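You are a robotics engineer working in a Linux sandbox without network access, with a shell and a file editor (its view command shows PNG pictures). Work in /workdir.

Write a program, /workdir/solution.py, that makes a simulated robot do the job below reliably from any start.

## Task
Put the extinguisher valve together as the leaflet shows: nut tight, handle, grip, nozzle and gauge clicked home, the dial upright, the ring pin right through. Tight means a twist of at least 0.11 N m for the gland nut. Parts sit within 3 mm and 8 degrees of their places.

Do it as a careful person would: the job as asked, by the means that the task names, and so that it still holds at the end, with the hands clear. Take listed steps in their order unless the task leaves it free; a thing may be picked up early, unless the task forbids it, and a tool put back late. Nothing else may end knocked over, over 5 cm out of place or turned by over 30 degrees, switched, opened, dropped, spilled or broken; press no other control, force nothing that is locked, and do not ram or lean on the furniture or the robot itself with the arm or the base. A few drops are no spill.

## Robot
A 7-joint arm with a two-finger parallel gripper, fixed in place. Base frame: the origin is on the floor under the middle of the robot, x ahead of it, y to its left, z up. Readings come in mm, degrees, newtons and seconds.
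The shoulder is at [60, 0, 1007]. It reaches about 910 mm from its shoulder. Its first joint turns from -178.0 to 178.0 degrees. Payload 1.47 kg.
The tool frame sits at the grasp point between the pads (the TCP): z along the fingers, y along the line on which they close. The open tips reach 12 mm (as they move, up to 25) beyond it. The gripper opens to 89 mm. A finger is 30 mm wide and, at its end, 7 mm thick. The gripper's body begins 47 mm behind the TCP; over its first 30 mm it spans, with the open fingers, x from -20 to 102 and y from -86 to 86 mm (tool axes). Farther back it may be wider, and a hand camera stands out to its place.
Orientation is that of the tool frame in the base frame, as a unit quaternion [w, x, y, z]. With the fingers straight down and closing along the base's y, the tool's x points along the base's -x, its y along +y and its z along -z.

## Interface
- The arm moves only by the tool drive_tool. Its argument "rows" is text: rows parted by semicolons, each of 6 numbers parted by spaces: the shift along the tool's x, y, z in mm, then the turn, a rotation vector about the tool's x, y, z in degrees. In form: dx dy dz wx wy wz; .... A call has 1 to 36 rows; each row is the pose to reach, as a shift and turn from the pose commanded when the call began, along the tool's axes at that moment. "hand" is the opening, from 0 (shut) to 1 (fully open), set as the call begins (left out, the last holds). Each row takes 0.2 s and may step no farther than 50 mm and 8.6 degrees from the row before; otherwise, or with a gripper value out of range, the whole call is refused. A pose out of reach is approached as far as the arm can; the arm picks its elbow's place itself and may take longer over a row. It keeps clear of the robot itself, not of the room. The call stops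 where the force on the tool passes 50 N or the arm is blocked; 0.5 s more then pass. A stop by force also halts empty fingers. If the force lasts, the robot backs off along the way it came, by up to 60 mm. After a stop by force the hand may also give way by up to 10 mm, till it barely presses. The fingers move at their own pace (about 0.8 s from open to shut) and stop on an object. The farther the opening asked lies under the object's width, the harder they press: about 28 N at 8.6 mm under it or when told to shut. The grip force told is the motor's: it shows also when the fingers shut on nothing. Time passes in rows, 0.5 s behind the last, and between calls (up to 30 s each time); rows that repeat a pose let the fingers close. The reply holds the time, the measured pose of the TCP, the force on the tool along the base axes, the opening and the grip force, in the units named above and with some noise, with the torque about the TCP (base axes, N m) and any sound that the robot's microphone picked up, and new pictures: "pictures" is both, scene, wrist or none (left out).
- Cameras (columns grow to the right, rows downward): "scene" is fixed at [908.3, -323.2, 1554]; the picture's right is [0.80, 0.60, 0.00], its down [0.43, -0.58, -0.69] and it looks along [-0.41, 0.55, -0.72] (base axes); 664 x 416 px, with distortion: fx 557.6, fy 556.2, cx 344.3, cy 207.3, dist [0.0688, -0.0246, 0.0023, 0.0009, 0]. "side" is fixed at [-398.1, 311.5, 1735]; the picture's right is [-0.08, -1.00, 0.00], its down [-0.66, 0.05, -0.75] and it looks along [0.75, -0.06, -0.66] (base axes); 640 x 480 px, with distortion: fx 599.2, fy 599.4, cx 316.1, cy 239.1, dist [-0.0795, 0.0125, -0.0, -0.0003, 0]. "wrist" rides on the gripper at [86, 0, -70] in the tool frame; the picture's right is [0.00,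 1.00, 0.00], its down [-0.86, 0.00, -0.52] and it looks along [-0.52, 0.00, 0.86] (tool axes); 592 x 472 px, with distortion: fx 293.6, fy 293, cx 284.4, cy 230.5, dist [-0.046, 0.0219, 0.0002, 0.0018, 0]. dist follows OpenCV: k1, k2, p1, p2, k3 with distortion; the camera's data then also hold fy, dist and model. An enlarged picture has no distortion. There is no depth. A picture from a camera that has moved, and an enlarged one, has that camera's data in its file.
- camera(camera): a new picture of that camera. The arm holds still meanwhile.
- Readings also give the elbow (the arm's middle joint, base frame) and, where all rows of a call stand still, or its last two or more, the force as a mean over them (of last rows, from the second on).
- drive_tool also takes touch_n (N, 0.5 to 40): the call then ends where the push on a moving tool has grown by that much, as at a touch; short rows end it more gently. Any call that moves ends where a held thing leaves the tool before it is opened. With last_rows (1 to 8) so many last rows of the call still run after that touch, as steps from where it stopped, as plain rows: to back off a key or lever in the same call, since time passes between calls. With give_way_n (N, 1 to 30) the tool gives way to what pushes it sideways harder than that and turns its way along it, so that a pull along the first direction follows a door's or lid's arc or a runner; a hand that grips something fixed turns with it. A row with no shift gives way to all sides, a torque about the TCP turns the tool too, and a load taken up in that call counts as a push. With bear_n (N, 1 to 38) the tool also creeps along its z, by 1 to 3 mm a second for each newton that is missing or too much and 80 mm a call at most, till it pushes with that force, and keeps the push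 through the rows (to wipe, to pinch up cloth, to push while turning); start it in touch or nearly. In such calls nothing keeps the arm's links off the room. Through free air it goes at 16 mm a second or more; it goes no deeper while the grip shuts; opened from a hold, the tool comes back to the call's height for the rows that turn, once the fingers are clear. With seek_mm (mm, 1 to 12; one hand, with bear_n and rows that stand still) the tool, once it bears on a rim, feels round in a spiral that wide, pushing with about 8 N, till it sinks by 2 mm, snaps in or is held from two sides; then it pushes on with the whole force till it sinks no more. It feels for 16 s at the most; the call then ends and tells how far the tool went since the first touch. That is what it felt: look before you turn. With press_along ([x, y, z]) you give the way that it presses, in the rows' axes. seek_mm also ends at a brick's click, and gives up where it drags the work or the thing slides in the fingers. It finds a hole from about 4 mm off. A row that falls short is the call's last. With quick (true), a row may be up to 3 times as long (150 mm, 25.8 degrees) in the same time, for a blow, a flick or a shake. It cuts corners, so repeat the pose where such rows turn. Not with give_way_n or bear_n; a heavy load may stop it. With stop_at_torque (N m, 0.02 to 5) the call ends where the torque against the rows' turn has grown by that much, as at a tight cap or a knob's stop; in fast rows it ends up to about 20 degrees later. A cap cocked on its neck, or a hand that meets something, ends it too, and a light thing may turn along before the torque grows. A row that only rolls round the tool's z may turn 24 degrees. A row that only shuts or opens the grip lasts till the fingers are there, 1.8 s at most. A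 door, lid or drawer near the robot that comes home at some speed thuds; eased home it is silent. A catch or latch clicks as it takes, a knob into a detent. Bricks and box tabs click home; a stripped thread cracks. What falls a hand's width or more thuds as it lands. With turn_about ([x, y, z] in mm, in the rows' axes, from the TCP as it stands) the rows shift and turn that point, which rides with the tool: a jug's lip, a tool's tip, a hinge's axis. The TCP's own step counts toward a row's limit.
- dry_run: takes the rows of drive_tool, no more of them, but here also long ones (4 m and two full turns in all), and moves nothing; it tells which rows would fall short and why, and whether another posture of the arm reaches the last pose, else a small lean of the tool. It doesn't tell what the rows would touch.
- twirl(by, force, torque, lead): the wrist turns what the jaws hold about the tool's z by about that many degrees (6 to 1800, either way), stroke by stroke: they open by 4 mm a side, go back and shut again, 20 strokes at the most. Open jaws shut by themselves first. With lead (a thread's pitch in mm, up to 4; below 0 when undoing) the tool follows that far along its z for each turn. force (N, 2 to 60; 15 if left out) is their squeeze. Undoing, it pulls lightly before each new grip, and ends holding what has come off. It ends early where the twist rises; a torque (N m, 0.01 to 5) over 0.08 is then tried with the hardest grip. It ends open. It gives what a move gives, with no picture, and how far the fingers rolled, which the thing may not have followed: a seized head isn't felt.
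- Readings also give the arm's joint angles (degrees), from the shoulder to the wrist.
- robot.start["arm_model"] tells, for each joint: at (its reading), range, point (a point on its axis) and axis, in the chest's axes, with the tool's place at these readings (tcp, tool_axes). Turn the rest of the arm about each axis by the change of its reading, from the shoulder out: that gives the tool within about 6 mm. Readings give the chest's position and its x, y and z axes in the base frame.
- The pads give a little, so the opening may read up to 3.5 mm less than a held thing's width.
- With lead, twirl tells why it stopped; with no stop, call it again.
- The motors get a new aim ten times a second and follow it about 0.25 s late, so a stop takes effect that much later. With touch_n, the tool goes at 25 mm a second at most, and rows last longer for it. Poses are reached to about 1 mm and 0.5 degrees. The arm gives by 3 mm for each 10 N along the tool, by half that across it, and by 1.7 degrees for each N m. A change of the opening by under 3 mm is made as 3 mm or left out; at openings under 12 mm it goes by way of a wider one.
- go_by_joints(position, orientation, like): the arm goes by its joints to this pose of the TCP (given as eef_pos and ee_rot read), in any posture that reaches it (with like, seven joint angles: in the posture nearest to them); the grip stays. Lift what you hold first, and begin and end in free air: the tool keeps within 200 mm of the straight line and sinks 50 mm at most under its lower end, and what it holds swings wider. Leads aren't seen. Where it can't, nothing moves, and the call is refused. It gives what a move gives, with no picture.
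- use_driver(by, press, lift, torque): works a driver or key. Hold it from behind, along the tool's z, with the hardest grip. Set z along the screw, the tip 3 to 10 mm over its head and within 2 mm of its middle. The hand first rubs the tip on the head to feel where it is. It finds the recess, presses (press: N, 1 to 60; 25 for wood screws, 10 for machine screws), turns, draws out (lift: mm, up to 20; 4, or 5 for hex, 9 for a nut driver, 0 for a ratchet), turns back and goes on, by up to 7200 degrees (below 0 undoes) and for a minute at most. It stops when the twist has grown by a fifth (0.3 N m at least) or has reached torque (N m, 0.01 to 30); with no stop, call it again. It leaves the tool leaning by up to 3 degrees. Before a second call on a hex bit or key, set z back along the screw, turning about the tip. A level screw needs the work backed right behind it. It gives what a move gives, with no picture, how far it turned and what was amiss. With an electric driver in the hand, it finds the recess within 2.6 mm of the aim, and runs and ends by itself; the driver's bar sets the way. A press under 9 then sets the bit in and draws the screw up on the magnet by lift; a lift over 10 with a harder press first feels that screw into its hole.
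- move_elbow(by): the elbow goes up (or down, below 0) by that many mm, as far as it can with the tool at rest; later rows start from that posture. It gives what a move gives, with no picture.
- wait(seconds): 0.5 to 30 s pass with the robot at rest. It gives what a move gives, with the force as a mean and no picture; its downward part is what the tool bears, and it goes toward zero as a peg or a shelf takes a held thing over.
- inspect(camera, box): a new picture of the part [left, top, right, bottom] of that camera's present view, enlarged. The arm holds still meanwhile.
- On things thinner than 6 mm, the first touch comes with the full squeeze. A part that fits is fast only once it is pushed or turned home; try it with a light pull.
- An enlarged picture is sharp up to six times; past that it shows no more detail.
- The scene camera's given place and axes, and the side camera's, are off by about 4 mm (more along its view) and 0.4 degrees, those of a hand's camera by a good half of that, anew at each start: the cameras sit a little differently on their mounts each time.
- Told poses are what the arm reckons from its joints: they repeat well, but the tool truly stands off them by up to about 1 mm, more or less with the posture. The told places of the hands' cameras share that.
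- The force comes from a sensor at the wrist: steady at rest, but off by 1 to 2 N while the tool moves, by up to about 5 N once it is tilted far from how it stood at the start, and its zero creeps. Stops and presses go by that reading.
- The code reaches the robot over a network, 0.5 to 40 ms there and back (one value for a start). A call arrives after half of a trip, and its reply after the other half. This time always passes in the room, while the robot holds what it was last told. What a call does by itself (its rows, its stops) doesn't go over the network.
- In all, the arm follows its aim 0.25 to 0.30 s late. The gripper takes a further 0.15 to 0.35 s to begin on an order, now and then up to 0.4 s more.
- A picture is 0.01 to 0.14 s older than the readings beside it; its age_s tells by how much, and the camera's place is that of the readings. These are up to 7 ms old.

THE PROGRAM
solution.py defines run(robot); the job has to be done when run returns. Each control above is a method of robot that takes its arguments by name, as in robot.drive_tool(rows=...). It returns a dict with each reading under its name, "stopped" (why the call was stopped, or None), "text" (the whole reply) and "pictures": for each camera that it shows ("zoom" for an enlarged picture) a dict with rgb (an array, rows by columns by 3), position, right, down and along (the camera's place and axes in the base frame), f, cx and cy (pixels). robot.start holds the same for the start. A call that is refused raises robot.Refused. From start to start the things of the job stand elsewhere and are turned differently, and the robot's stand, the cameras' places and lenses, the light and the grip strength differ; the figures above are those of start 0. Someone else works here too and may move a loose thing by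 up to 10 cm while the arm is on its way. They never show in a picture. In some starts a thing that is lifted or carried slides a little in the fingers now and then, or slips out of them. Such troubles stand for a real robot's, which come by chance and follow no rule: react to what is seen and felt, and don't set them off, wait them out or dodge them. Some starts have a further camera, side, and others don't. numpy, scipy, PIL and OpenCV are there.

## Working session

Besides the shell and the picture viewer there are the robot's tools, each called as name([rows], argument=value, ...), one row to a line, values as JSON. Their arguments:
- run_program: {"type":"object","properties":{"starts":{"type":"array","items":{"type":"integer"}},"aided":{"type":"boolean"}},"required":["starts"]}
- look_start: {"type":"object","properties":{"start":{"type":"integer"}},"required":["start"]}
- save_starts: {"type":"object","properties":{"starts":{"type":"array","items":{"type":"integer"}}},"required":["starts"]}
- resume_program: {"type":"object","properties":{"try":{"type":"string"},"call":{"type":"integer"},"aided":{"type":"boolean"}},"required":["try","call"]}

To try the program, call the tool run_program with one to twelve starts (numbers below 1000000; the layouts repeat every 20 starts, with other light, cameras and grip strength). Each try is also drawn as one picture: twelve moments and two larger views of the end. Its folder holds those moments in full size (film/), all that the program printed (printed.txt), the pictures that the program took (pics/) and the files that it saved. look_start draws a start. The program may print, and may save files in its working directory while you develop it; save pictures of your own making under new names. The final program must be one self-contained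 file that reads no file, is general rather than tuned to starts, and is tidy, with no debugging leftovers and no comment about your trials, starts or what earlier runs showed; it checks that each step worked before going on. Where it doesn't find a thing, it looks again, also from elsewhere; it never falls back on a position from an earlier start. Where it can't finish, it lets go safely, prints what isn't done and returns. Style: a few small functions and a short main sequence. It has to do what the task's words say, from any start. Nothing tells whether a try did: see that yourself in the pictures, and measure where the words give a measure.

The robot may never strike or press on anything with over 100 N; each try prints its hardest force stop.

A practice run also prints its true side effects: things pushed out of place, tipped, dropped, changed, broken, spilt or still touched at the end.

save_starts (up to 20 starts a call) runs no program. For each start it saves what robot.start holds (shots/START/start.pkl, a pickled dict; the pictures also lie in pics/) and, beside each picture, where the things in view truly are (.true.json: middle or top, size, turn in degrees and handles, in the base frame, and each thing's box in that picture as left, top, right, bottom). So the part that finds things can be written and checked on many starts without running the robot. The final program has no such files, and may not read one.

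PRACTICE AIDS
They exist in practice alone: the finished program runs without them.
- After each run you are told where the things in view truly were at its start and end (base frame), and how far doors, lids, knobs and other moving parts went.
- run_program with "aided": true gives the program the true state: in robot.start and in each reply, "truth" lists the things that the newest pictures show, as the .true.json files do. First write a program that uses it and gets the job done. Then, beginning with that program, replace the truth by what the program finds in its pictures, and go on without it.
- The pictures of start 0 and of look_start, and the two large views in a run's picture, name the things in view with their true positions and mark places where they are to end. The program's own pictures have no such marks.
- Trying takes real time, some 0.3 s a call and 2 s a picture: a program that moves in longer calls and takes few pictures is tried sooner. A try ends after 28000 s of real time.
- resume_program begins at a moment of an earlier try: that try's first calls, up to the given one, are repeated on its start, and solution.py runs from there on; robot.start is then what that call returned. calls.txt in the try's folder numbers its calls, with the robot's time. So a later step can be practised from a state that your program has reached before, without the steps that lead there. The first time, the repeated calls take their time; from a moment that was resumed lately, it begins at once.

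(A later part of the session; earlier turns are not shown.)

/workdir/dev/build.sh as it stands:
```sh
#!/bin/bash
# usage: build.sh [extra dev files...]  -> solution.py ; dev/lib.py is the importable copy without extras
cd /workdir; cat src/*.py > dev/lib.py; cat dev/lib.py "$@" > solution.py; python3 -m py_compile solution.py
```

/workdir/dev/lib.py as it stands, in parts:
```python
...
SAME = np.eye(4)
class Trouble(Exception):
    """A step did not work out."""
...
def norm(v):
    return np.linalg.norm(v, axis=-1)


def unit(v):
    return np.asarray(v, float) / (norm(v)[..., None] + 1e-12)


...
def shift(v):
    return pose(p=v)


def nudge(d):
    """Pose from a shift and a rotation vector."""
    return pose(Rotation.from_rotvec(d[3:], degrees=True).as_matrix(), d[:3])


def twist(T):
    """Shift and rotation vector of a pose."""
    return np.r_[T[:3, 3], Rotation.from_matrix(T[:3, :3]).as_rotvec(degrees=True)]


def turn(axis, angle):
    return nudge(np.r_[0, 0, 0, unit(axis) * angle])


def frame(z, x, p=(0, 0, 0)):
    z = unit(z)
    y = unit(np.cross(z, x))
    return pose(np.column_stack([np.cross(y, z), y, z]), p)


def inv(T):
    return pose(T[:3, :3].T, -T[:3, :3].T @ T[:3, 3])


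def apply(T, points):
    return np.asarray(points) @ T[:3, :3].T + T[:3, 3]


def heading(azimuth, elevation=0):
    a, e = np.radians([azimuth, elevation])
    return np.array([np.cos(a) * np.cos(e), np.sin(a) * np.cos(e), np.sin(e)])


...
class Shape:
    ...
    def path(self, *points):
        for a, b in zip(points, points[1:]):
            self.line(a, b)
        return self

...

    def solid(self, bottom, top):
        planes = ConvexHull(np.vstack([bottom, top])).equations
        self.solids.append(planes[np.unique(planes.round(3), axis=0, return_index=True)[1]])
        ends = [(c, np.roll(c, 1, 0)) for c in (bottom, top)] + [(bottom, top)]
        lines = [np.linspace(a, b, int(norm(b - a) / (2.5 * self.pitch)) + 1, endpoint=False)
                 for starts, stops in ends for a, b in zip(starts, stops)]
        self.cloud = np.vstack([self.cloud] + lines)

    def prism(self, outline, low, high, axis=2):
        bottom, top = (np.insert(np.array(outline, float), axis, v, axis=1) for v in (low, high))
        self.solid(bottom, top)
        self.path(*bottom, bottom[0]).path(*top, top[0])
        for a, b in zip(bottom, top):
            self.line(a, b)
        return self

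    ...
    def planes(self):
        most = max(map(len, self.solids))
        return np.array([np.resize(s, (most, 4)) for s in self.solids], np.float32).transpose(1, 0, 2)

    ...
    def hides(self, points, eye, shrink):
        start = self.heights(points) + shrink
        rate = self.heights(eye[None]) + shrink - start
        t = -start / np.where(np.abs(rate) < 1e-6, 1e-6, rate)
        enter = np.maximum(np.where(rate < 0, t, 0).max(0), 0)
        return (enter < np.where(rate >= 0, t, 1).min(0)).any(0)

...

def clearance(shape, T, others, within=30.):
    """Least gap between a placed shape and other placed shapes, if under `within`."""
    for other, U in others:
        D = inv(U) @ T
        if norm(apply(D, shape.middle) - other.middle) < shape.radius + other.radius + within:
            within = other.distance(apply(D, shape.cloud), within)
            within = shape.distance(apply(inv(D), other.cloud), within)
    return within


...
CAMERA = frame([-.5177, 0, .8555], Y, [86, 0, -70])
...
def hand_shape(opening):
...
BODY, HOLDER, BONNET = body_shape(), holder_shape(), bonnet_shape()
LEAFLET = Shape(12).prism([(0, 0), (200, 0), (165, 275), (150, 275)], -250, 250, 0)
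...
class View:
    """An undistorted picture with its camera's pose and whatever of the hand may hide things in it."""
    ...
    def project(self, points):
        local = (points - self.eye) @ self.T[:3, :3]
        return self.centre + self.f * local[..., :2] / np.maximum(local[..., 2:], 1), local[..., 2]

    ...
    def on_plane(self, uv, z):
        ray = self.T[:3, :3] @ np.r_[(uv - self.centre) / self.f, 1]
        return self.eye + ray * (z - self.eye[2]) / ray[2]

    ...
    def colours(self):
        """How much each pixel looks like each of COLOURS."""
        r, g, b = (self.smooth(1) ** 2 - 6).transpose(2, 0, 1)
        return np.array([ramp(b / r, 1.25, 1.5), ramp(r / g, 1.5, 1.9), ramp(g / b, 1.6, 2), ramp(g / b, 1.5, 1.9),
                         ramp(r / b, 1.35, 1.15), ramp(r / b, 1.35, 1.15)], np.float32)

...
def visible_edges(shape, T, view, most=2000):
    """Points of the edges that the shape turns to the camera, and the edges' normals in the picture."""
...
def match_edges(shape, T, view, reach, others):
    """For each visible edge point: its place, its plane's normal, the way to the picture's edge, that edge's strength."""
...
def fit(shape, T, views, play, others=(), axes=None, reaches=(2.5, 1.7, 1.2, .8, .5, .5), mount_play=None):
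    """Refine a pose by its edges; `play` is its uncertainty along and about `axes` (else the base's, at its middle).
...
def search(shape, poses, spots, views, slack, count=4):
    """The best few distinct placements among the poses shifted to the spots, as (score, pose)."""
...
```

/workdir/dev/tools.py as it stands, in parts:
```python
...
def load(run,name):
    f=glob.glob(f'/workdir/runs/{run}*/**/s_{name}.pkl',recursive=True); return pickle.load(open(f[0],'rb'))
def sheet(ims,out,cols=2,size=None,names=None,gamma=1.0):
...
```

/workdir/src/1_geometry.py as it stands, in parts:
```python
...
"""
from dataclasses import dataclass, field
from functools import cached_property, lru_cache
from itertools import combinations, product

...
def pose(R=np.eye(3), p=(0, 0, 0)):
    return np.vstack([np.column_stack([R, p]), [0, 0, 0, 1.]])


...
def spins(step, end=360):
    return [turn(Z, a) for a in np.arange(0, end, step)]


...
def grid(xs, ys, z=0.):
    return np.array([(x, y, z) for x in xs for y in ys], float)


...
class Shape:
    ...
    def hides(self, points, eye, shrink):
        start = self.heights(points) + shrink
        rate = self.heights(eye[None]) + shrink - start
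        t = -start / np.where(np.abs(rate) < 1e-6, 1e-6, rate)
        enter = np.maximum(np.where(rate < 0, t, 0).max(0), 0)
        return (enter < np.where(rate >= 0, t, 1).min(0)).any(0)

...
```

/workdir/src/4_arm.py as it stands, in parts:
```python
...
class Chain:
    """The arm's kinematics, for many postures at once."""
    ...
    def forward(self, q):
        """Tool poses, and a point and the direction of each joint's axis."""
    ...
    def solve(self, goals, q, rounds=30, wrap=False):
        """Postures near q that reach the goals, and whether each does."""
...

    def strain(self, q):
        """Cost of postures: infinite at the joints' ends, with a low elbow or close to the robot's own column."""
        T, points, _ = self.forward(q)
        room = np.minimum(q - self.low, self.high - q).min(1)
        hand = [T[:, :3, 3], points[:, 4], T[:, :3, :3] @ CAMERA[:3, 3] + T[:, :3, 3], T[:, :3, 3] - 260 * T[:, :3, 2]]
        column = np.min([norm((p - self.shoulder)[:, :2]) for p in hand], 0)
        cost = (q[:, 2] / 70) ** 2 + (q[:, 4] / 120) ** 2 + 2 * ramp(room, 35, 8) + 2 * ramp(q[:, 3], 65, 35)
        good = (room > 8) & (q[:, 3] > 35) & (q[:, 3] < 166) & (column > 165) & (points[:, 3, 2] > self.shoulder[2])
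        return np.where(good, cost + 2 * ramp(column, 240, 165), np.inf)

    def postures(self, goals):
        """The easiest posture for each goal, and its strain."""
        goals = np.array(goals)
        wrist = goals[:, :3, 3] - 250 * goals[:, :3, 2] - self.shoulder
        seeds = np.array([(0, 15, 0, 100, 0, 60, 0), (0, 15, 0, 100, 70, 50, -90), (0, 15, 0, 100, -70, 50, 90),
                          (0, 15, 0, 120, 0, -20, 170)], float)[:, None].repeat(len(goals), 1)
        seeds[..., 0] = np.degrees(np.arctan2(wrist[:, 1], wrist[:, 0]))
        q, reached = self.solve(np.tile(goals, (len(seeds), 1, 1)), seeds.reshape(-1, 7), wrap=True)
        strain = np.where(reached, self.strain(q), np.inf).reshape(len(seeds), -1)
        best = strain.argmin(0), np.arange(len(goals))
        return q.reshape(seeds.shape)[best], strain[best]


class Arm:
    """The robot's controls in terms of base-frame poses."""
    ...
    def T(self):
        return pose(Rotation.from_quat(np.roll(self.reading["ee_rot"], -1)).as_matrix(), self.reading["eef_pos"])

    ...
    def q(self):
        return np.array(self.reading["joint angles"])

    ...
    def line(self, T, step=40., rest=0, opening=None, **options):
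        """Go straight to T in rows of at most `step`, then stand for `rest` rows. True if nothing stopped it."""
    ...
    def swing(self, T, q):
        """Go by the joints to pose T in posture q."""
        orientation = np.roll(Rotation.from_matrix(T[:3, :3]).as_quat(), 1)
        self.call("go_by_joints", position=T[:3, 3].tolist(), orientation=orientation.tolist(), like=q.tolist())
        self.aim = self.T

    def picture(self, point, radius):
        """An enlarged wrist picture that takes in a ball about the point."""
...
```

```bash
cd /workdir
cat > src/6_cell.py <<'EOF'
# ---------------------------------------------------------------- moving among the things

BENCH_HEIGHT = 750.


def between(T, U, count):
    way = twist(inv(T) @ U)
    return [T @ nudge(way * k / count) for k in range(1, count + 1)]


class Cell(Arm):
    """The arm together with what is known of the bench around it."""

    def __init__(self, robot):
        super().__init__(robot)
        self.valve = shift(BENCH_HEIGHT * Z)
        self.fixtures, self.parts = [], make_parts()
        self.held, self.in_hand = None, SAME

    @property
    def table(self):
        return self.valve[2, 3]

    def things(self, *without):
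        return self.fixtures + [(p.shape, p.pose) for p in self.parts if p.pose is not None and p not in without]

    def moving(self, T):
        return [(hand_shape(round(self.opening)), T)] + ([(self.held.shape, T @ self.in_hand)] if self.held else [])

    def lowest(self, T):
        return min(bottom(*thing) for thing in self.moving(T)) - self.table

    def gap(self, T, within):
        return min(clearance(*thing, self.things(), within) for thing in self.moving(T))

    def raised(self, T, q, height):
        """A pose and posture above T at the given height, drawn in or pushed out as far as the reach needs."""
        rise, inward = height - self.lowest(T), unit((self.chain.shoulder - T[:3, 3]) * [1, 1, 0])
        if rise <= 0:
            return T, q
        goals = [shift(rise * Z + pull * inward) @ T for pull in (0, 30, -40, 70, -80, 120, 190)]
        postures, reached = self.chain.solve(goals, q)
        least = self.gap(T, 8) - 1.5
        for i in np.argsort(np.isinf(self.chain.strain(postures, self.table)), kind="stable"):
            if reached[i] and all(self.gap(U, 8) > least for U in between(T, goals[i], 8)):
                return goals[i], postures[i]
        return None

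    def travel(self, T, q):
        """Go up, over by the joints and down to pose T in posture q, as low as is safe."""
        for height in (105, 150, 200, 260, 340):
            start, end = self.raised(self.aim, self.q, height), self.raised(T, q, height)
            if not (start and end):
                continue
            postures = np.linspace(start[1], end[1], 25)
            poses = self.chain.forward(postures)[0]
            least = min(self.gap(start[0], 30) - 8, self.gap(end[0], 30) - 8)
            if all(self.lowest(U) > 85 and self.gap(U, 30) > max(least, 3) for U in poses):
                break
        else:
            raise Trouble("no free way was found")
        if start[0] is not self.aim:
            self.glide(start[0])
        hops = int(np.clip(np.ceil(np.abs(start[1] - end[1])[:6].max() / 70), 1, 4))
        for k in range(24 // hops, 24, 24 // hops):
            self.swing(poses[k], postures[k])
        self.swing(*end)
        if end[0] is not T:
            self.glide(T)

    def glide(self, T):
        if not self.line(T, 30) or norm(self.T[:3, 3] - T[:3, 3]) > 5:
            self.aim = self.T
            raise Trouble("the hand was held up on its way")

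    def look(self, point, radius, side=0, elevation=55, distance=200, subject=None):
        """A picture of the point from about `side` degrees off the direction in which the robot stands."""
        toward = self.chain.shoulder - point
        azimuth = np.degrees(np.arctan2(toward[1], toward[0])) + side
        changes = np.array(list(product((0, -25, 25, -50, 50), (0, -14, 14, 28), range(0, 360, 45))))
        ways = [heading(azimuth + a, min(elevation + e, 88)) for a, e, _ in changes]
        goals = [frame(-way, np.cross(Z, way), point + distance * way) @ turn(Z, roll) @ inv(CAMERA @ self.mount)
                 for way, roll in zip(ways, changes[:, 2])]
        postures, strain = self.chain.postures(goals, self.table)
        cost = strain + (changes[:, 0] / 25) ** 2 + (changes[:, 1] / 18) ** 2 + norm(postures - self.q) / 150
        for i in np.argsort(cost)[:np.isfinite(cost).sum()]:
            eye = point + distance * ways[i]
            hidden = subject and any(shape.hides(apply(inv(U), point[None]), apply(inv(U), eye), -6)[0]
                                     for shape, U in self.things(subject))
            if not hidden and self.lowest(goals[i]) > 50 and self.gap(goals[i], 25) >= 25:
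                self.travel(goals[i], postures[i])
                return self.picture(point, radius)
        if distance > 450:
            raise Trouble("no place to look from was found")
        return self.look(point, radius, side, elevation, distance + 70, subject)


EOF
cat > src/5_parts.py <<'EOF'
def make_parts():
    return []


EOF
python3 - <<'EOF'
p='/workdir/src/4_arm.py';s=open(p).read()
s=s.replace('''    def strain(self, q):
        """Cost of postures: infinite at the joints' ends, with a low elbow or close to the robot's own column."""''','''    def strain(self, q, table):
        """Cost of postures: infinite at the joints' ends, with a low arm or close to the robot's own column."""''')
s=s.replace('''        good = (room > 8) & (q[:, 3] > 35) & (q[:, 3] < 166) & (column > 165) & (points[:, 3, 2] > self.shoulder[2])
''','''        high = (points[:, 3, 2] > self.shoulder[2]) & (points[:, 4:, 2].min(1) > table + 85)
        good = high & (room > 8) & (q[:, 3] > 35) & (q[:, 3] < 166) & (column > 165)
''')
s=s.replace("def postures(self, goals):","def postures(self, goals, table):").replace("self.strain(q), np.inf)","self.strain(q, table), np.inf)")
open(p,'w').write(s)
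p='/workdir/src/1_geometry.py';s=open(p).read()
s=s.replace('''def clearance(shape''','''def bottom(shape, T):
    return (shape.cloud @ T[2, :3]).min() + T[2, 3]


def clearance(shape''')
s=s.replace("def solid(self, bottom, top):\n        planes = ConvexHull(np.vstack([bottom, top])).equations","def solid(self, foot, top):\n        planes = ConvexHull(np.vstack([foot, top])).equations")
s=s.replace("for c in (bottom, top)] + [(bottom, top)]","for c in (foot, top)] + [(foot, top)]")
s=s.replace('''        bottom, top = (np.insert(np.array(outline, float), axis, v, axis=1) for v in (low, high))
        self.solid(bottom, top)
        self.path(*bottom, bottom[0]).path(*top, top[0])
        for a, b in zip(bottom, top):''','''        foot, top = (np.insert(np.array(outline, float), axis, v, axis=1) for v in (low, high))
        self.solid(foot, top)
        self.path(*foot, foot[0]).path(*top, top[0])
        for a, b in zip(foot, top):''')
open(p,'w').write(s)
EOF
bash dev/build.sh; python3 - <<'EOF'
import sys; sys.path.insert(0,'/workdir/dev')
from tools import *
from lib import *
s=pickle.load(open('/workdir/shots/0/start.pkl','rb'));c=Chain(s)
print(c.points,c.axes,c.low,c.high,c.tool)
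print(load('013','a')['rgb'].shape)
print(len(hand_shape(89).cloud),hand_shape(89).planes.shape,len(BODY.cloud),BODY.planes.shape,len(LEAFLET.cloud))
EOF
```

```text
[[  59.8    0.1 1006.8]
 [  59.8    0.1 1006.8]
 [   5.1   43.3 1291.4]
 [  50.8   20.5 1303.6]
 [ 363.  -139.8 1314.2]
 [ 363.  -139.8 1314.2]
 [ 430.3 -175.2 1217.3]] [[ 0.    0.    1.  ]
 [ 0.62  0.78  0.  ]
 [-0.19  0.15  0.97]
 [ 0.46  0.89 -0.05]
 [ 0.87 -0.46 -0.19]
 [ 0.47  0.88  0.  ]
 [ 0.    0.   -1.  ]] [-175. -116. -175.   -3. -175.  -95. -175.] [175. 118. 175. 181. 175. 178. 175.] [[  -1.    -0.     0.   430.4]
 [  -0.     1.     0.  -175.2]
 [  -0.     0.    -1.  1067.5]
 [   0.     0.     0.     1. ]]
(476, 592, 3)
404 (10, 9, 4) 856 (16, 9, 4) 126
```

```bash
cd /workdir && cat > src/7_find.py <<'EOF'
# ---------------------------------------------------------------- finding the things

def sight_valve(cell, view):
    """Placements of the valve's jig at the blue patches of a picture, as (score, pose)."""
    mask = cv2.morphologyEx((view.colours[0] > .5).astype(np.uint8), cv2.MORPH_CLOSE, np.ones((5, 5)))
    _, _, sizes, centres = cv2.connectedComponentsWithStats(mask)
    found = []
    for size, centre in zip(sizes[1:, 4], centres[1:]):
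        spot = view.on_plane(centre, cell.table + 10) - 10 * Z
        area = size * (norm(spot - view.eye) / view.f) ** 2 / max(.2, unit(view.eye - spot)[2])
        if 1500 < area < 20000 and norm((spot - cell.chain.shoulder)[:2]) < 1000:
            facing = [S for S in spins(10) if S[:3, 1] @ (spot - cell.chain.shoulder) > 0]
            found += search(BODY, facing, spot + grid(*[range(-24, 25, 3)] * 2), [view], 4, 1)
    return found


def valve_sightings(cell):
    """Likely poses of the valve: from the fixed cameras first, then from the wrist on a round over the bench."""
    fixed = [View(p) for name, p in cell.robot.start["pictures"].items() if name != "wrist"]
    rounds = ([cell.look((cell.chain.shoulder + 520 * heading(a)) * [1, 1, 0] + cell.table * Z, 600, 0, 65, 500)]
              for a in (15, -35, 65, -80, 110))
    for views in chain([fixed], rounds):
        found = sorted((f for view in views for f in sight_valve(cell, view)), key=lambda f: -f[0])
        yield from (T for score, T in found[:2] if score > .55)


def find_valve(cell):
    """Find the valve body, and measure on it how the wrist camera sits on its mount."""
    for T in valve_sightings(cell):
        cell.fixtures = [(BODY, T), (LEAFLET, T @ shift(150 * Y))]
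        views = [cell.look(apply(T, 45 * Z), 110, 0, 70, 320)]
        turns = [pose(T[:3, :3]) @ turn(Z, a) for a in range(-12, 13, 3)]
        T = search(BODY, turns, T[:3, 3] + grid(*[range(-20, 21, 2)] * 2), views, 2.5, 1)[0][1]
        views += [cell.look(apply(T, 50 * Z), 80, *way) for way in ((-75, 45, 230), (0, 80, 210), (75, 45, 230), (0, 42, 220))]
        T, score = fit(BODY, T, views, (6, 6, 10, .02, .02, 4), mount_play=(3, 3, 5, .4, .4, .4),
                       reaches=(6, 5, 4, 3, 2.5, 2, 1.5, 1.2, .8, .6, .5))
        if score > .35:
            cell.valve, cell.mount = T, inv(views[0].told) @ views[0].T
            cell.fixtures = [(BODY, T), (LEAFLET, T @ shift(150 * Y))]
            return score
    raise Trouble("the valve body was not found")


def survey(cell, side):
    """Pictures of the whole work place, from two directions."""
    tiles = apply(cell.valve, grid((-200, 30, 260), (-105, 80)))
    return [cell.look(tile, 150, side + k, 58, 400) for k in (-35, 35) for tile in tiles]


EOF
sed -i 's/from itertools import combinations, product/from itertools import chain, product/' src/1_geometry.py
cat > dev/x_log.py <<'EOF'

import pickle, time
np.set_printoptions(precision=2, suppress=True, linewidth=200)
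TRUTH, PICS, T0 = {}, [], time.time()
KNOWN = ('stopped', 'text', 'time_s', 'eef_pos', 'ee_rot', 'force', 'torque', 'gripper_width', 'grip_force', 'joint angles', 'elbow', 'chest position', 'chest axes', 'truth', 'pictures', "heard", "joints allow a turn about the tool's z of", "mean force")
_call = Arm.call
NCALL = [0]
def _logged(self, control, **k):
    r = _call(self, control, **k); NCALL[0] += 1
    for t in r.get("truth", []): TRUTH[t["name"] + (str([round(c / 20) for c in t["centre"][:2]]) if t["name"].startswith("tap") else "")] = t
    if "gripper_width" in r:
        V = getattr(self, "valve", SAME)
        print("    %d [%s] t=%.1f r=%d" % (NCALL[0], control[:5], r["time_s"], time.time() - T0), apply(inv(V), r["eef_pos"]), "w", r["gripper_width"], "F", V[:3, :3].T @ self.force, r.get("heard", ""), (r["stopped"] or "")[:90], [(k, r[k]) for k in r if k not in KNOWN] or "")
    elif control == "inspect":
        p = dict(r["pictures"]["zoom"]); ok, p["rgb"] = cv2.imencode(".png", p["rgb"])
        pickle.dump(dict(picture=p, hand=self.T, opening=self.opening, mount=self.mount, q=self.q, truth=r.get("truth"), valve=getattr(self, "valve", None)), open("v_%03d.pkl" % len(PICS), "wb"))
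        print("    %d [picture %d]" % (NCALL[0], len(PICS))); PICS.append(1)
    return r
Arm.call = _logged
EOF
cat > dev/e9.py <<'EOF'
def run(robot):
    cell = Cell(robot)
    print("score", find_valve(cell), "valve", twist(cell.valve), "mount", twist(cell.mount))
    survey(cell, 0)
    pickle.dump(dict(truth=TRUTH, valve=cell.valve, mount=cell.mount), open("s_all.pkl", "wb"))
    print("valve", twist(cell.valve), "mount", twist(cell.mount))
EOF
bash dev/build.sh dev/x_log.py dev/e9.py
```

```text
(no output)
```

run_program(starts=[0], aided=true)

```text
start 0: the program crashed; ended at 54 s after 52 calls; force stops 0; side effects: none; picture: runs/014_start0/film.png
truly, at the start (base frame, mm): valve spring middle [662.0, 330.0, 762.0], turned 8.0 degrees; valve stem middle [870.0, 199.0, 772.0], turned 142.0 degrees; ring pin middle [718.0, 150.0, 791.0], turned -41.0 degrees; gland nut middle [506.0, 187.0, 758.0], turned 143.0 degrees; carrying handle middle [553.0, 392.0, 769.0], turned -157.0 degrees; squeeze grip middle [395.0, 352.0, 758.0], turned -130.0 degrees; pressure gauge middle [745.0, 228.0, 762.0], turned 174.0 degrees; nozzle middle [722.0, 63.0, 786.0], turned 138.0 degrees
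truly, at the end (base frame, mm): valve spring middle [662.0, 330.0, 762.0], turned 8.0 degrees; valve stem middle [870.0, 199.0, 772.0], turned 142.0 degrees; ring pin middle [718.0, 150.0, 791.0], turned -41.0 degrees; gland nut middle [506.0, 187.0, 758.0], turned 143.0 degrees; carrying handle middle [553.0, 392.0, 769.0], turned -157.0 degrees; squeeze grip middle [395.0, 352.0, 758.0], turned -130.0 degrees; pressure gauge middle [745.0, 228.0, 762.0], turned 174.0 degrees; nozzle middle [722.0, 63.0, 786.0], turned 138.0 degrees
.9 F [-0.5 -0.1  0. ]   
    38 [picture 14]
    39 [go_by] t=37.6 r=28 [578.5 235.8 155.5] w 88.9 F [-0.2 -0.1  0.5]   
    40 [picture 15]
    41 [go_by] t=39.5 r=30 [ 369.7 -171.9  358.4] w 88.9 F [-0.2 -0.7  0.2]   
    42 [picture 16]
    43 [go_by] t=41.4 r=31 [390.4 127.7 358.2] w 88.9 F [-0.4 -0.2  0. ]   
    44 [go_by] t=43.2 r=32 [174.5 335.6 358.8] w 88.9 F [ 0.  -0.1  0.1]   
    45 [picture 17]
    46 [go_by] t=45.3 r=34 [386.9 137.1 358.5] w 88.9 F [-0.6 -0.3  0.4]   
    47 [go_by] t=47.6 r=35 [ 380.2 -152.7  359.2] w 88.9 F [-0.3 -0.3 -0.2]   
    48 [go_by] t=49.5 r=36 [ 157.4 -340.1  358.5] w 88.9 F [-0.1  0.  -0.2]   
    49 [picture 18]
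    50 [go_by] t=52.4 r=38 [408.1 -66.2 359. ] w 88.9 F [-0.5 -0.1  0.1]   
    51 [go_by] t=54.4 r=39 [274.1 280.9 358.9] w 88.9 F [-0.1 -0.4  0.2]   
Traceback (most recent call last):
  File "solution.py", line 809, in run
    print("score", find_valve(cell), "valve", twist(cell.valve), "mount", twist(cell.mount))
                   ~~~~~~~~~~^^^^^^
  File "solution.py", line 767, in find_valve
    for T in valve_sightings(cell):
             ~~~~~~~~~~~~~~~^^^^^^
  File "solution.py", line 760, in valve_sightings
    for views in chain([fixed], rounds):
                 ~~~~~^^^^^^^^^^^^^^^^^
  File "solution.py", line 758, in <genexpr>
    rounds = ([cell.look((cell.chain.shoulder + 520 * heading(a)) * [1, 1, 0] + cell.table * Z, 600, 0, 65, 500)]
               ~~~~~~~~~^^^^^^^^^^^^^^^^^^^^^^^^^^^^^^^^^^^^^^^^^^^^^^^^^^^^^^^^^^^^^^^^^^^^^^^^^^^^^^^^^^^^^^^^
  File "solution.py", line 732, in look
    self.travel(goals[i], postures[i])
    ~~~~~~~~~~~^^^^^^^^^^^^^^^^^^^^^^^
  File "solution.py", line 708, in travel
    self.swing(*end)
    ~~~~~~~~~~^^^^^^
  File "solution.py", line 624, in swing
    self.call("go_by_joints", position=T[:3, 3].tolist(), orientation=orientation.tolist(), like=q.tolist())
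    ~~~~~~~~~^^^^^^^^^^^^^^^^^^^^^^^^^^^^^^^^^^^^^^^^^^^^^^^^^^^^^^^^^^^^^^^^^^^^^^^^^^^^^^^^^^^^^^^^^^^^^^^
  File "solution.py", line 796, in _logged
    r = _call(self, control, **k); NCALL[0] += 1
  File "solution.py", line 598, in call
    raise Trouble(f"{control} was refused: {refusal}") from None
<run_path>.Trouble: go_by_joints was refused: it found no way there; nothing moved
```

```bash
cd /workdir && head -40 runs/014_start0/printed.txt | cut -c1-150; cat >> dev/tools.py <<'EOF'
def rundir(run): return glob.glob(f'/workdir/runs/{int(run):03d}_*')[0]
def raw(run,i):
    d=pickle.load(open(f'{rundir(run)}/v_{i:03d}.pkl','rb')); d['picture']['rgb']=cv2.imdecode(d['picture']['rgb'],1); return d
def getview(run,i,mount=None,wood=None):
    import lib
    d=raw(run,i); v=lib.View(d['picture'],d['mount'] if mount is None else mount,[(lib.hand_shape(round(d['opening'])),d['hand'])],wood); v.raw=d; return v
def draw(view,things,colour=(0,255,0),im=None,scale=1):
    import lib
    if im is None: im=cv2.resize(view.rgb,None,fx=scale,fy=scale,interpolation=cv2.INTER_CUBIC)
    for shape,T in things:
        p,_=lib.visible_edges(shape,T,view)
        for u,v in (view.project(p)[0]+.5)*scale-.5:
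            if 0<=u<im.shape[1]-1 and 0<=v<im.shape[0]-1: im[int(round(v)),int(round(u))]=colour
    return im
EOF
python3 -c "
import sys; sys.path.insert(0,'dev')
from tools import *
from lib import *
vs=[getview(14,i) for i in range(6)]
sheet([draw(v,v.screens) for v in vs],'v/a.png',3,(500,400))"
```

```text
    2 [go_by] t=2.0 r=1 [535.3   1.4 279.6] w 88.9 F [0.1 0.2 0.2]   
    3 [go_by] t=3.6 r=2 [529.8 284.4 247.5] w 88.9 F [ 0.3 -0.3  0.6]   
    4 [picture 0]
    5 [go_by] t=5.5 r=4 [537.1 370.3 145. ] w 88.9 F [-0.6 -0.3  0. ]   
    6 [drive] t=6.5 r=4 [538.  369.6 113. ] w 88.9 F [-0.3 -0.2  0.3]   
    7 [picture 1]
    8 [drive] t=7.5 r=5 [537.5 370.  144.7] w 88.9 F [-0.5 -0.7  0. ]   
    9 [go_by] t=8.9 r=6 [581.3 309.1 153.3] w 88.9 F [0.  0.3 0. ]   
    10 [picture 2]
    11 [go_by] t=10.9 r=7 [627.7 223.3 164.9] w 88.9 F [-0.7  0.1 -0.1]   
    12 [picture 3]
    13 [go_by] t=12.9 r=9 [577.3 236.2 154.3] w 88.9 F [-0.7 -0.3 -0.3]   
    14 [picture 4]
    15 [go_by] t=15.1 r=11 [547.7 286.1 247.5] w 88.9 F [-0.1  0.   0. ]   
    16 [picture 5]
    17 [go_by] t=16.9 r=12 [536.6 369.  145.1] w 88.9 F [-0.6  0.1  0.6]   
    18 [drive] t=17.8 r=13 [538.1 368.9 112.1] w 88.9 F [ 0.1 -0.4  0.2]   
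    19 [picture 6]
    20 [drive] t=18.9 r=14 [536.9 368.5 145.2] w 88.9 F [-0.4 -0.4  0.1]   
    21 [go_by] t=20.4 r=15 [580.6 307.9 153.6] w 88.9 F [-0.3  0.2  0.2]   
    22 [picture 7]
    23 [go_by] t=22.4 r=17 [627.4 222.4 165.2] w 88.9 F [-0.1  0.1 -0.6]   
    24 [picture 8]
    25 [go_by] t=24.4 r=18 [577.  235.5 155.7] w 88.9 F [-0.5 -0.1 -0.1]   
    26 [picture 9]
    27 [go_by] t=26.3 r=20 [390.4 127.5 358.8] w 88.9 F [-0.3 -0.2  0. ]   
    28 [picture 10]
    29 [go_by] t=28.2 r=22 [532.9 283.4 247.2] w 88.9 F [-0.2 -0.3  0.3]   
    30 [picture 11]
    31 [go_by] t=30.1 r=23 [538.5 369.5 145.4] w 88.9 F [-0.3 -0.3  0. ]   
    32 [drive] t=31.0 r=24 [537.8 368.6 111.6] w 88.9 F [-0.4 -0.4  0. ]   
    33 [picture 12]
    34 [drive] t=32.1 r=25 [537.5 369.5 144.2] w 88.9 F [-0.3 -0.4 -0.2]   
    35 [go_by] t=33.7 r=25 [582.  308.7 153.8] w 88.9 F [-0.1 -0.5  0. ]   
    36 [picture 13]
    37 [go_by] t=35.7 r=27 [628.6 223.5 165.3] w 88.9 F [-0.5 -0.1  0. ]   
    38 [picture 14]
    39 [go_by] t=37.6 r=28 [578.5 235.8 155.5] w 88.9 F [-0.2 -0.1  0.5]   
    40 [picture 15]
    41 [go_by] t=39.5 r=30 [ 369.7 -171.9  358.4] w 88.9 F [-0.2 -0.7  0.2]   
```

View /workdir/v/a.png

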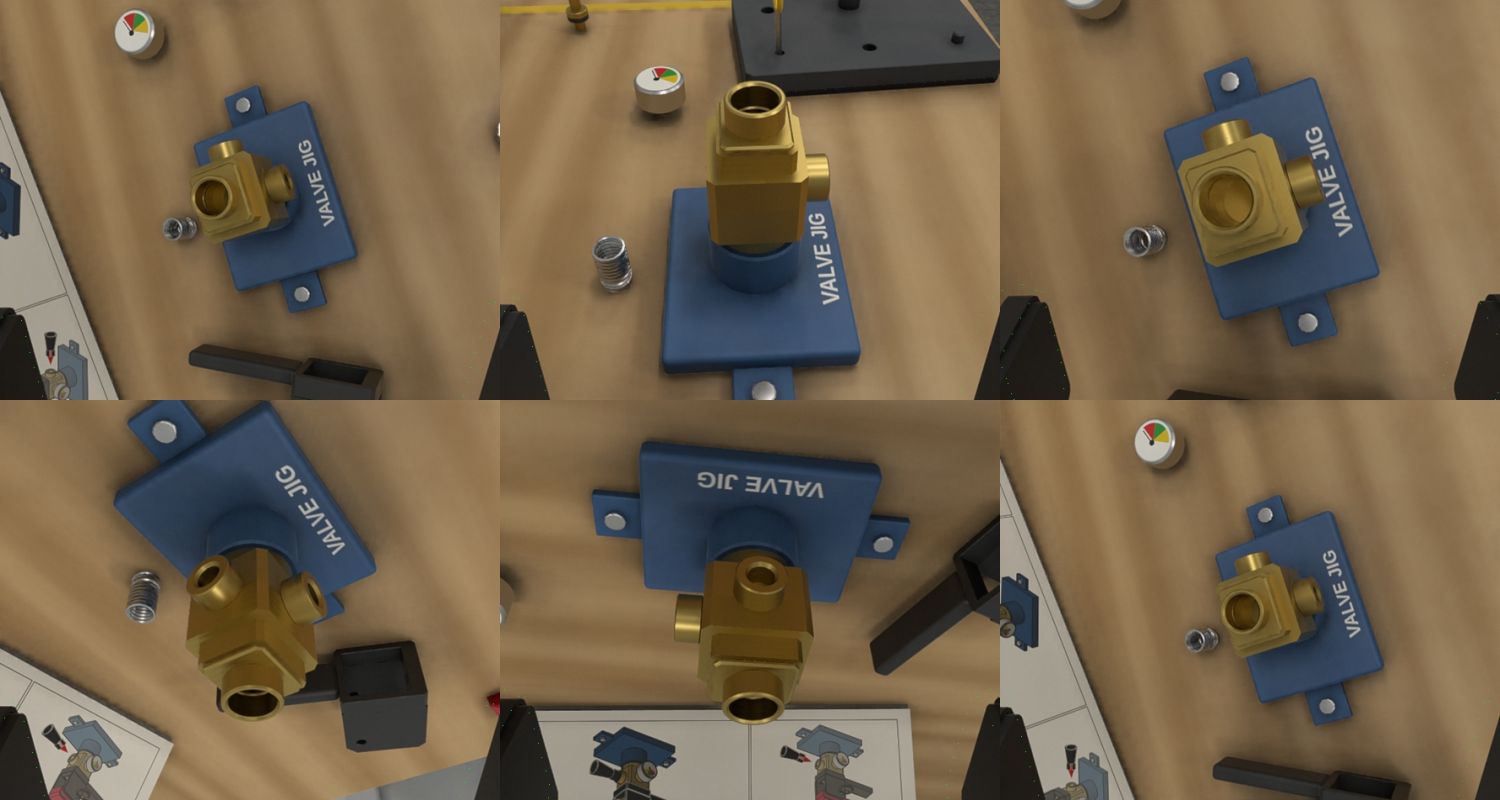

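```bash
cd /workdir && cat > dev/t3.py <<'EOF'
import sys,time; sys.path.insert(0,'/workdir/dev')
from tools import *
from lib import *
vs=[getview(14,i) for i in range(5)]
T=shift([620,285,750])@turn(Z,-40)
t=time.time()
turns=[pose(T[:3,:3])@turn(Z,a) for a in range(-12,13,3)]
m,T=search(BODY,turns,T[:3,3]+grid(*[range(-20,21,2)]*2),vs[:1],2.5,1)[0];print(m,twist(T),time.time()-t)
T,score=fit(BODY,T,vs,(6,6,10,.02,.02,4),mount_play=(3,3,5,.4,.4,.4),reaches=(6,5,4,3,2.5,2,1.5,1.2,.8,.6,.5))
print(score,twist(T),twist(inv(vs[0].told)@vs[0].T),time.time()-t)
for v in vs:
    p,n,o,s=match_edges(BODY,T,v,1,());print(len(p),s.mean(),np.median(np.abs(o[s>.5])))
sheet([draw(v,[(BODY,T)]) for v in vs[1:]],'v/a.png',2)
EOF
python3 dev/t3.py
```

```text
0.8116322864269593 [616. 283. 750.   0.   0. -46.] 0.1579575538635254
0.0 [616. 283. 750.   0.   0. -46.] [0. 0. 0. 0. 0. 0.] 0.22518444061279297
0 nan nan
0 nan nan
0 nan nan
0 nan nan
0 nan nan/workdir/dev/t3.py:12: RuntimeWarning: Mean of empty slice.
  p,n,o,s=match_edges(BODY,T,v,1,());print(len(p),s.mean(),np.median(np.abs(o[s>.5])))
numpy/_core/_methods.py:144: RuntimeWarning: invalid value encountered in scalar divide
  ret = ret.dtype.type(ret / rcount)
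numpy/_core/fromnumeric.py:3860: RuntimeWarning: Mean of empty slice.
  return _methods._mean(a, axis=axis, dtype=dtype,
```

View /workdir/v/a.png

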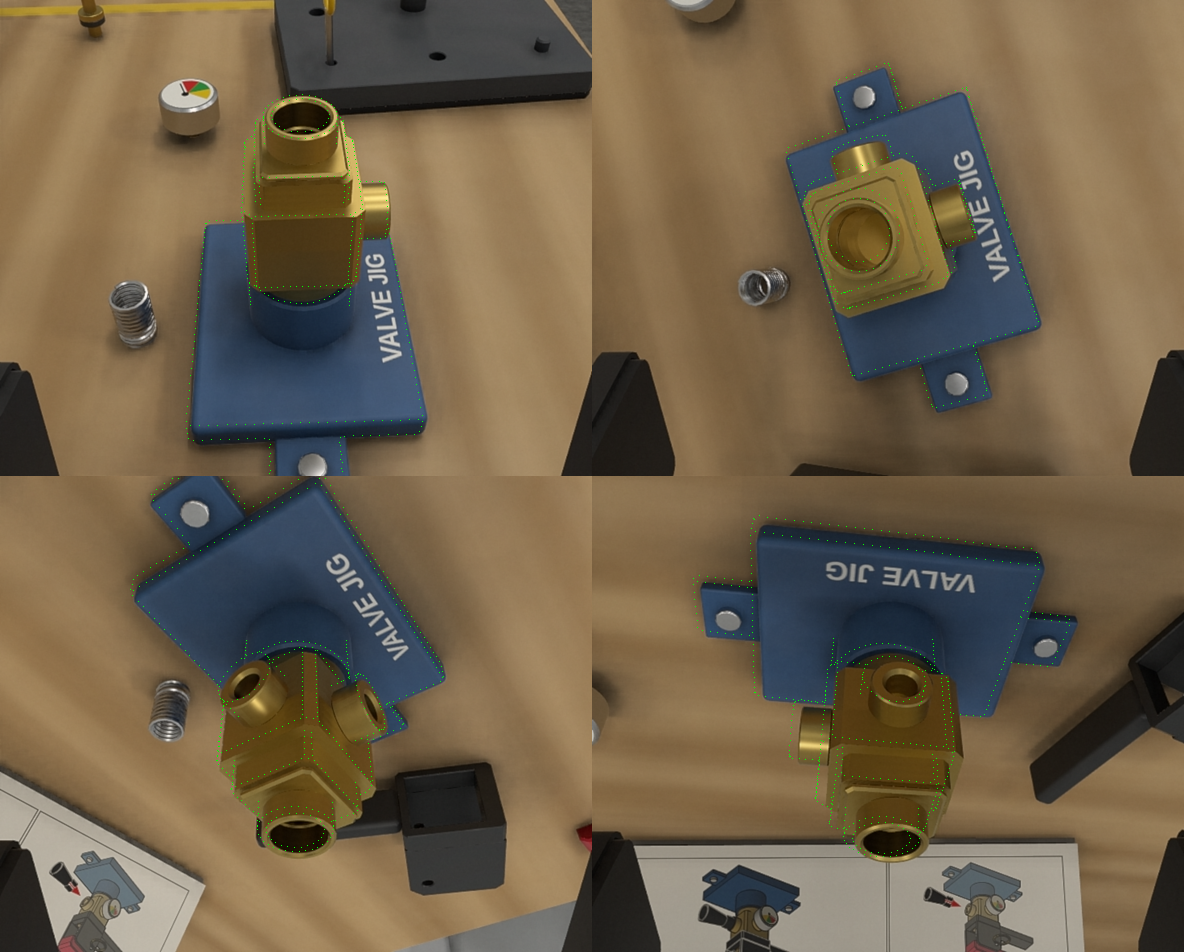

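```bash
cd /workdir && sed -i 's/return (enter < np.where(rate >= 0, t, 1).min(0)).any(0)/return (enter < np.where(rate >= 0, t, .85).min(0)).any(0)/' src/1_geometry.py && bash dev/build.sh && python3 dev/t3.py
```

```text
0.8116322864269593 [616. 283. 750.   0.   0. -46.] 0.13039016723632812
0.7080457 [616.31 285.06 750.3    0.01  -0.   -44.96] [-1.21 -0.92  0.89 -0.16 -0.15  0.28] 0.27704668045043945
576 0.96220315 0.1794839930553266
477 0.9716047789947344 0.3640897628756802
473 0.9517801234232859 0.22115201056091915
570 0.9657325311335639 0.20988903908187165
591 0.9547365797764861 0.20789429008810661
```

View /workdir/v/a.png

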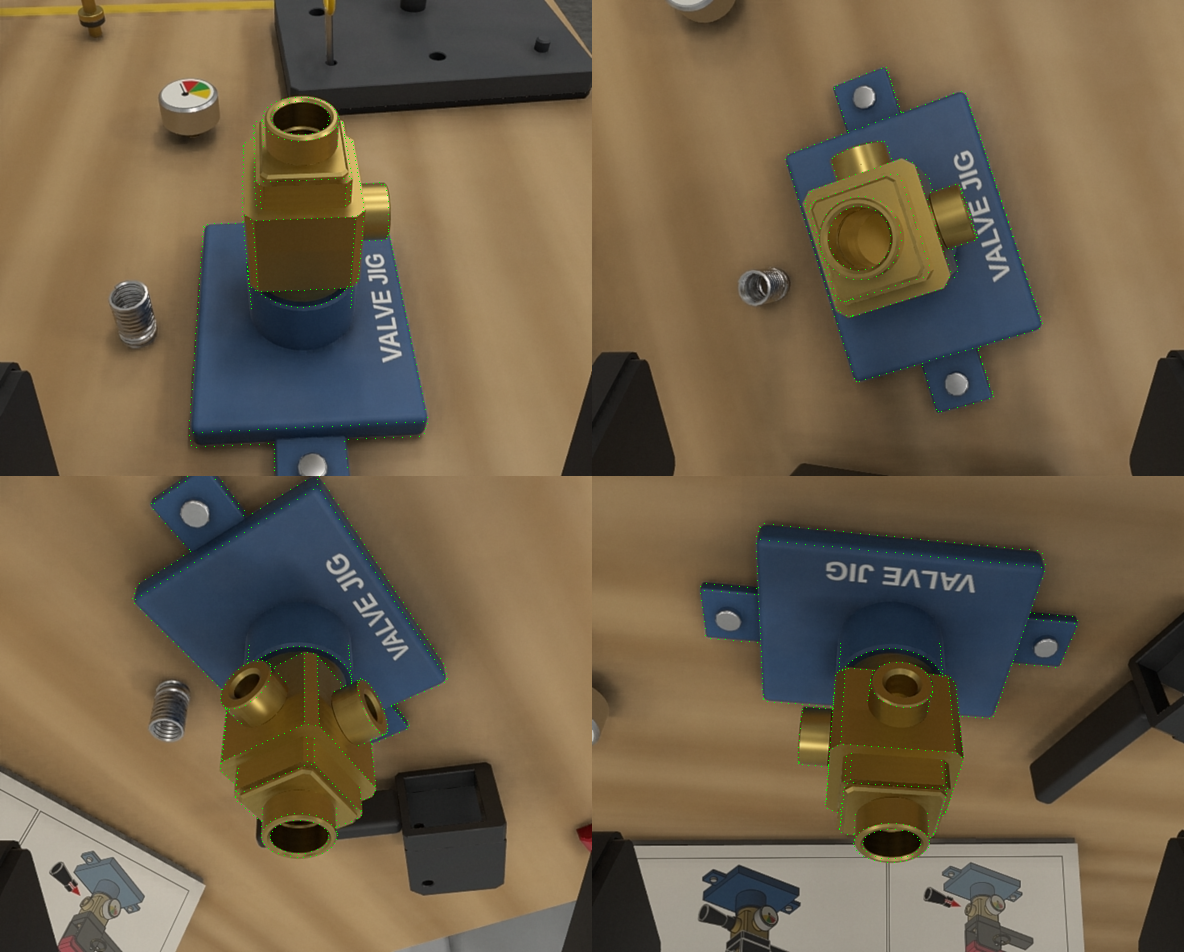

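```bash
cd /workdir && python3 - <<'EOF'
p='/workdir/src/6_cell.py';s=open(p).read()
s=s.replace('''                self.travel(goals[i], postures[i])
                return self.picture(point, radius)
''','''                with suppress(Trouble):
                    self.travel(goals[i], postures[i])
                    return self.picture(point, radius)
''')
open(p,'w').write(s)
p='/workdir/src/1_geometry.py';s=open(p).read()
s=s.replace("from dataclasses","from contextlib import suppress\nfrom dataclasses")
open(p,'w').write(s)
p='/workdir/dev/x_log.py';s=open(p).read()
s=s.replace('''    r = _call(self, control, **k); NCALL[0] += 1
''','''    NCALL[0] += 1
    try: r = _call(self, control, **k)
    except Trouble as e:
        print("    %d REFUSED" % NCALL[0], e, "from q", self.q, {a: np.round(b, 2) for a, b in k.items() if a != "rows"}); raise
''')
open(p,'w').write(s)
p='/workdir/dev/e9.py';s=open(p).read()
s=s.replace('''    print("valve", twist(cell.valve), "mount", twist(cell.mount))
''','''    print("valve", twist(cell.valve), "mount", twist(cell.mount))
''')
open(p,'w').write(s)
p='/workdir/dev/x_log.py';s=open(p).read()
s=s.replace("print(","log(").replace("TRUTH, PICS","LOG = open('log.txt', 'w')\ndef log(*a): print(*a, file=LOG, flush=True)\nTRUTH, PICS")
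open(p,'w').write(s)
EOF
bash dev/build.sh dev/x_log.py dev/e9.py
```

```text
(no output)
```

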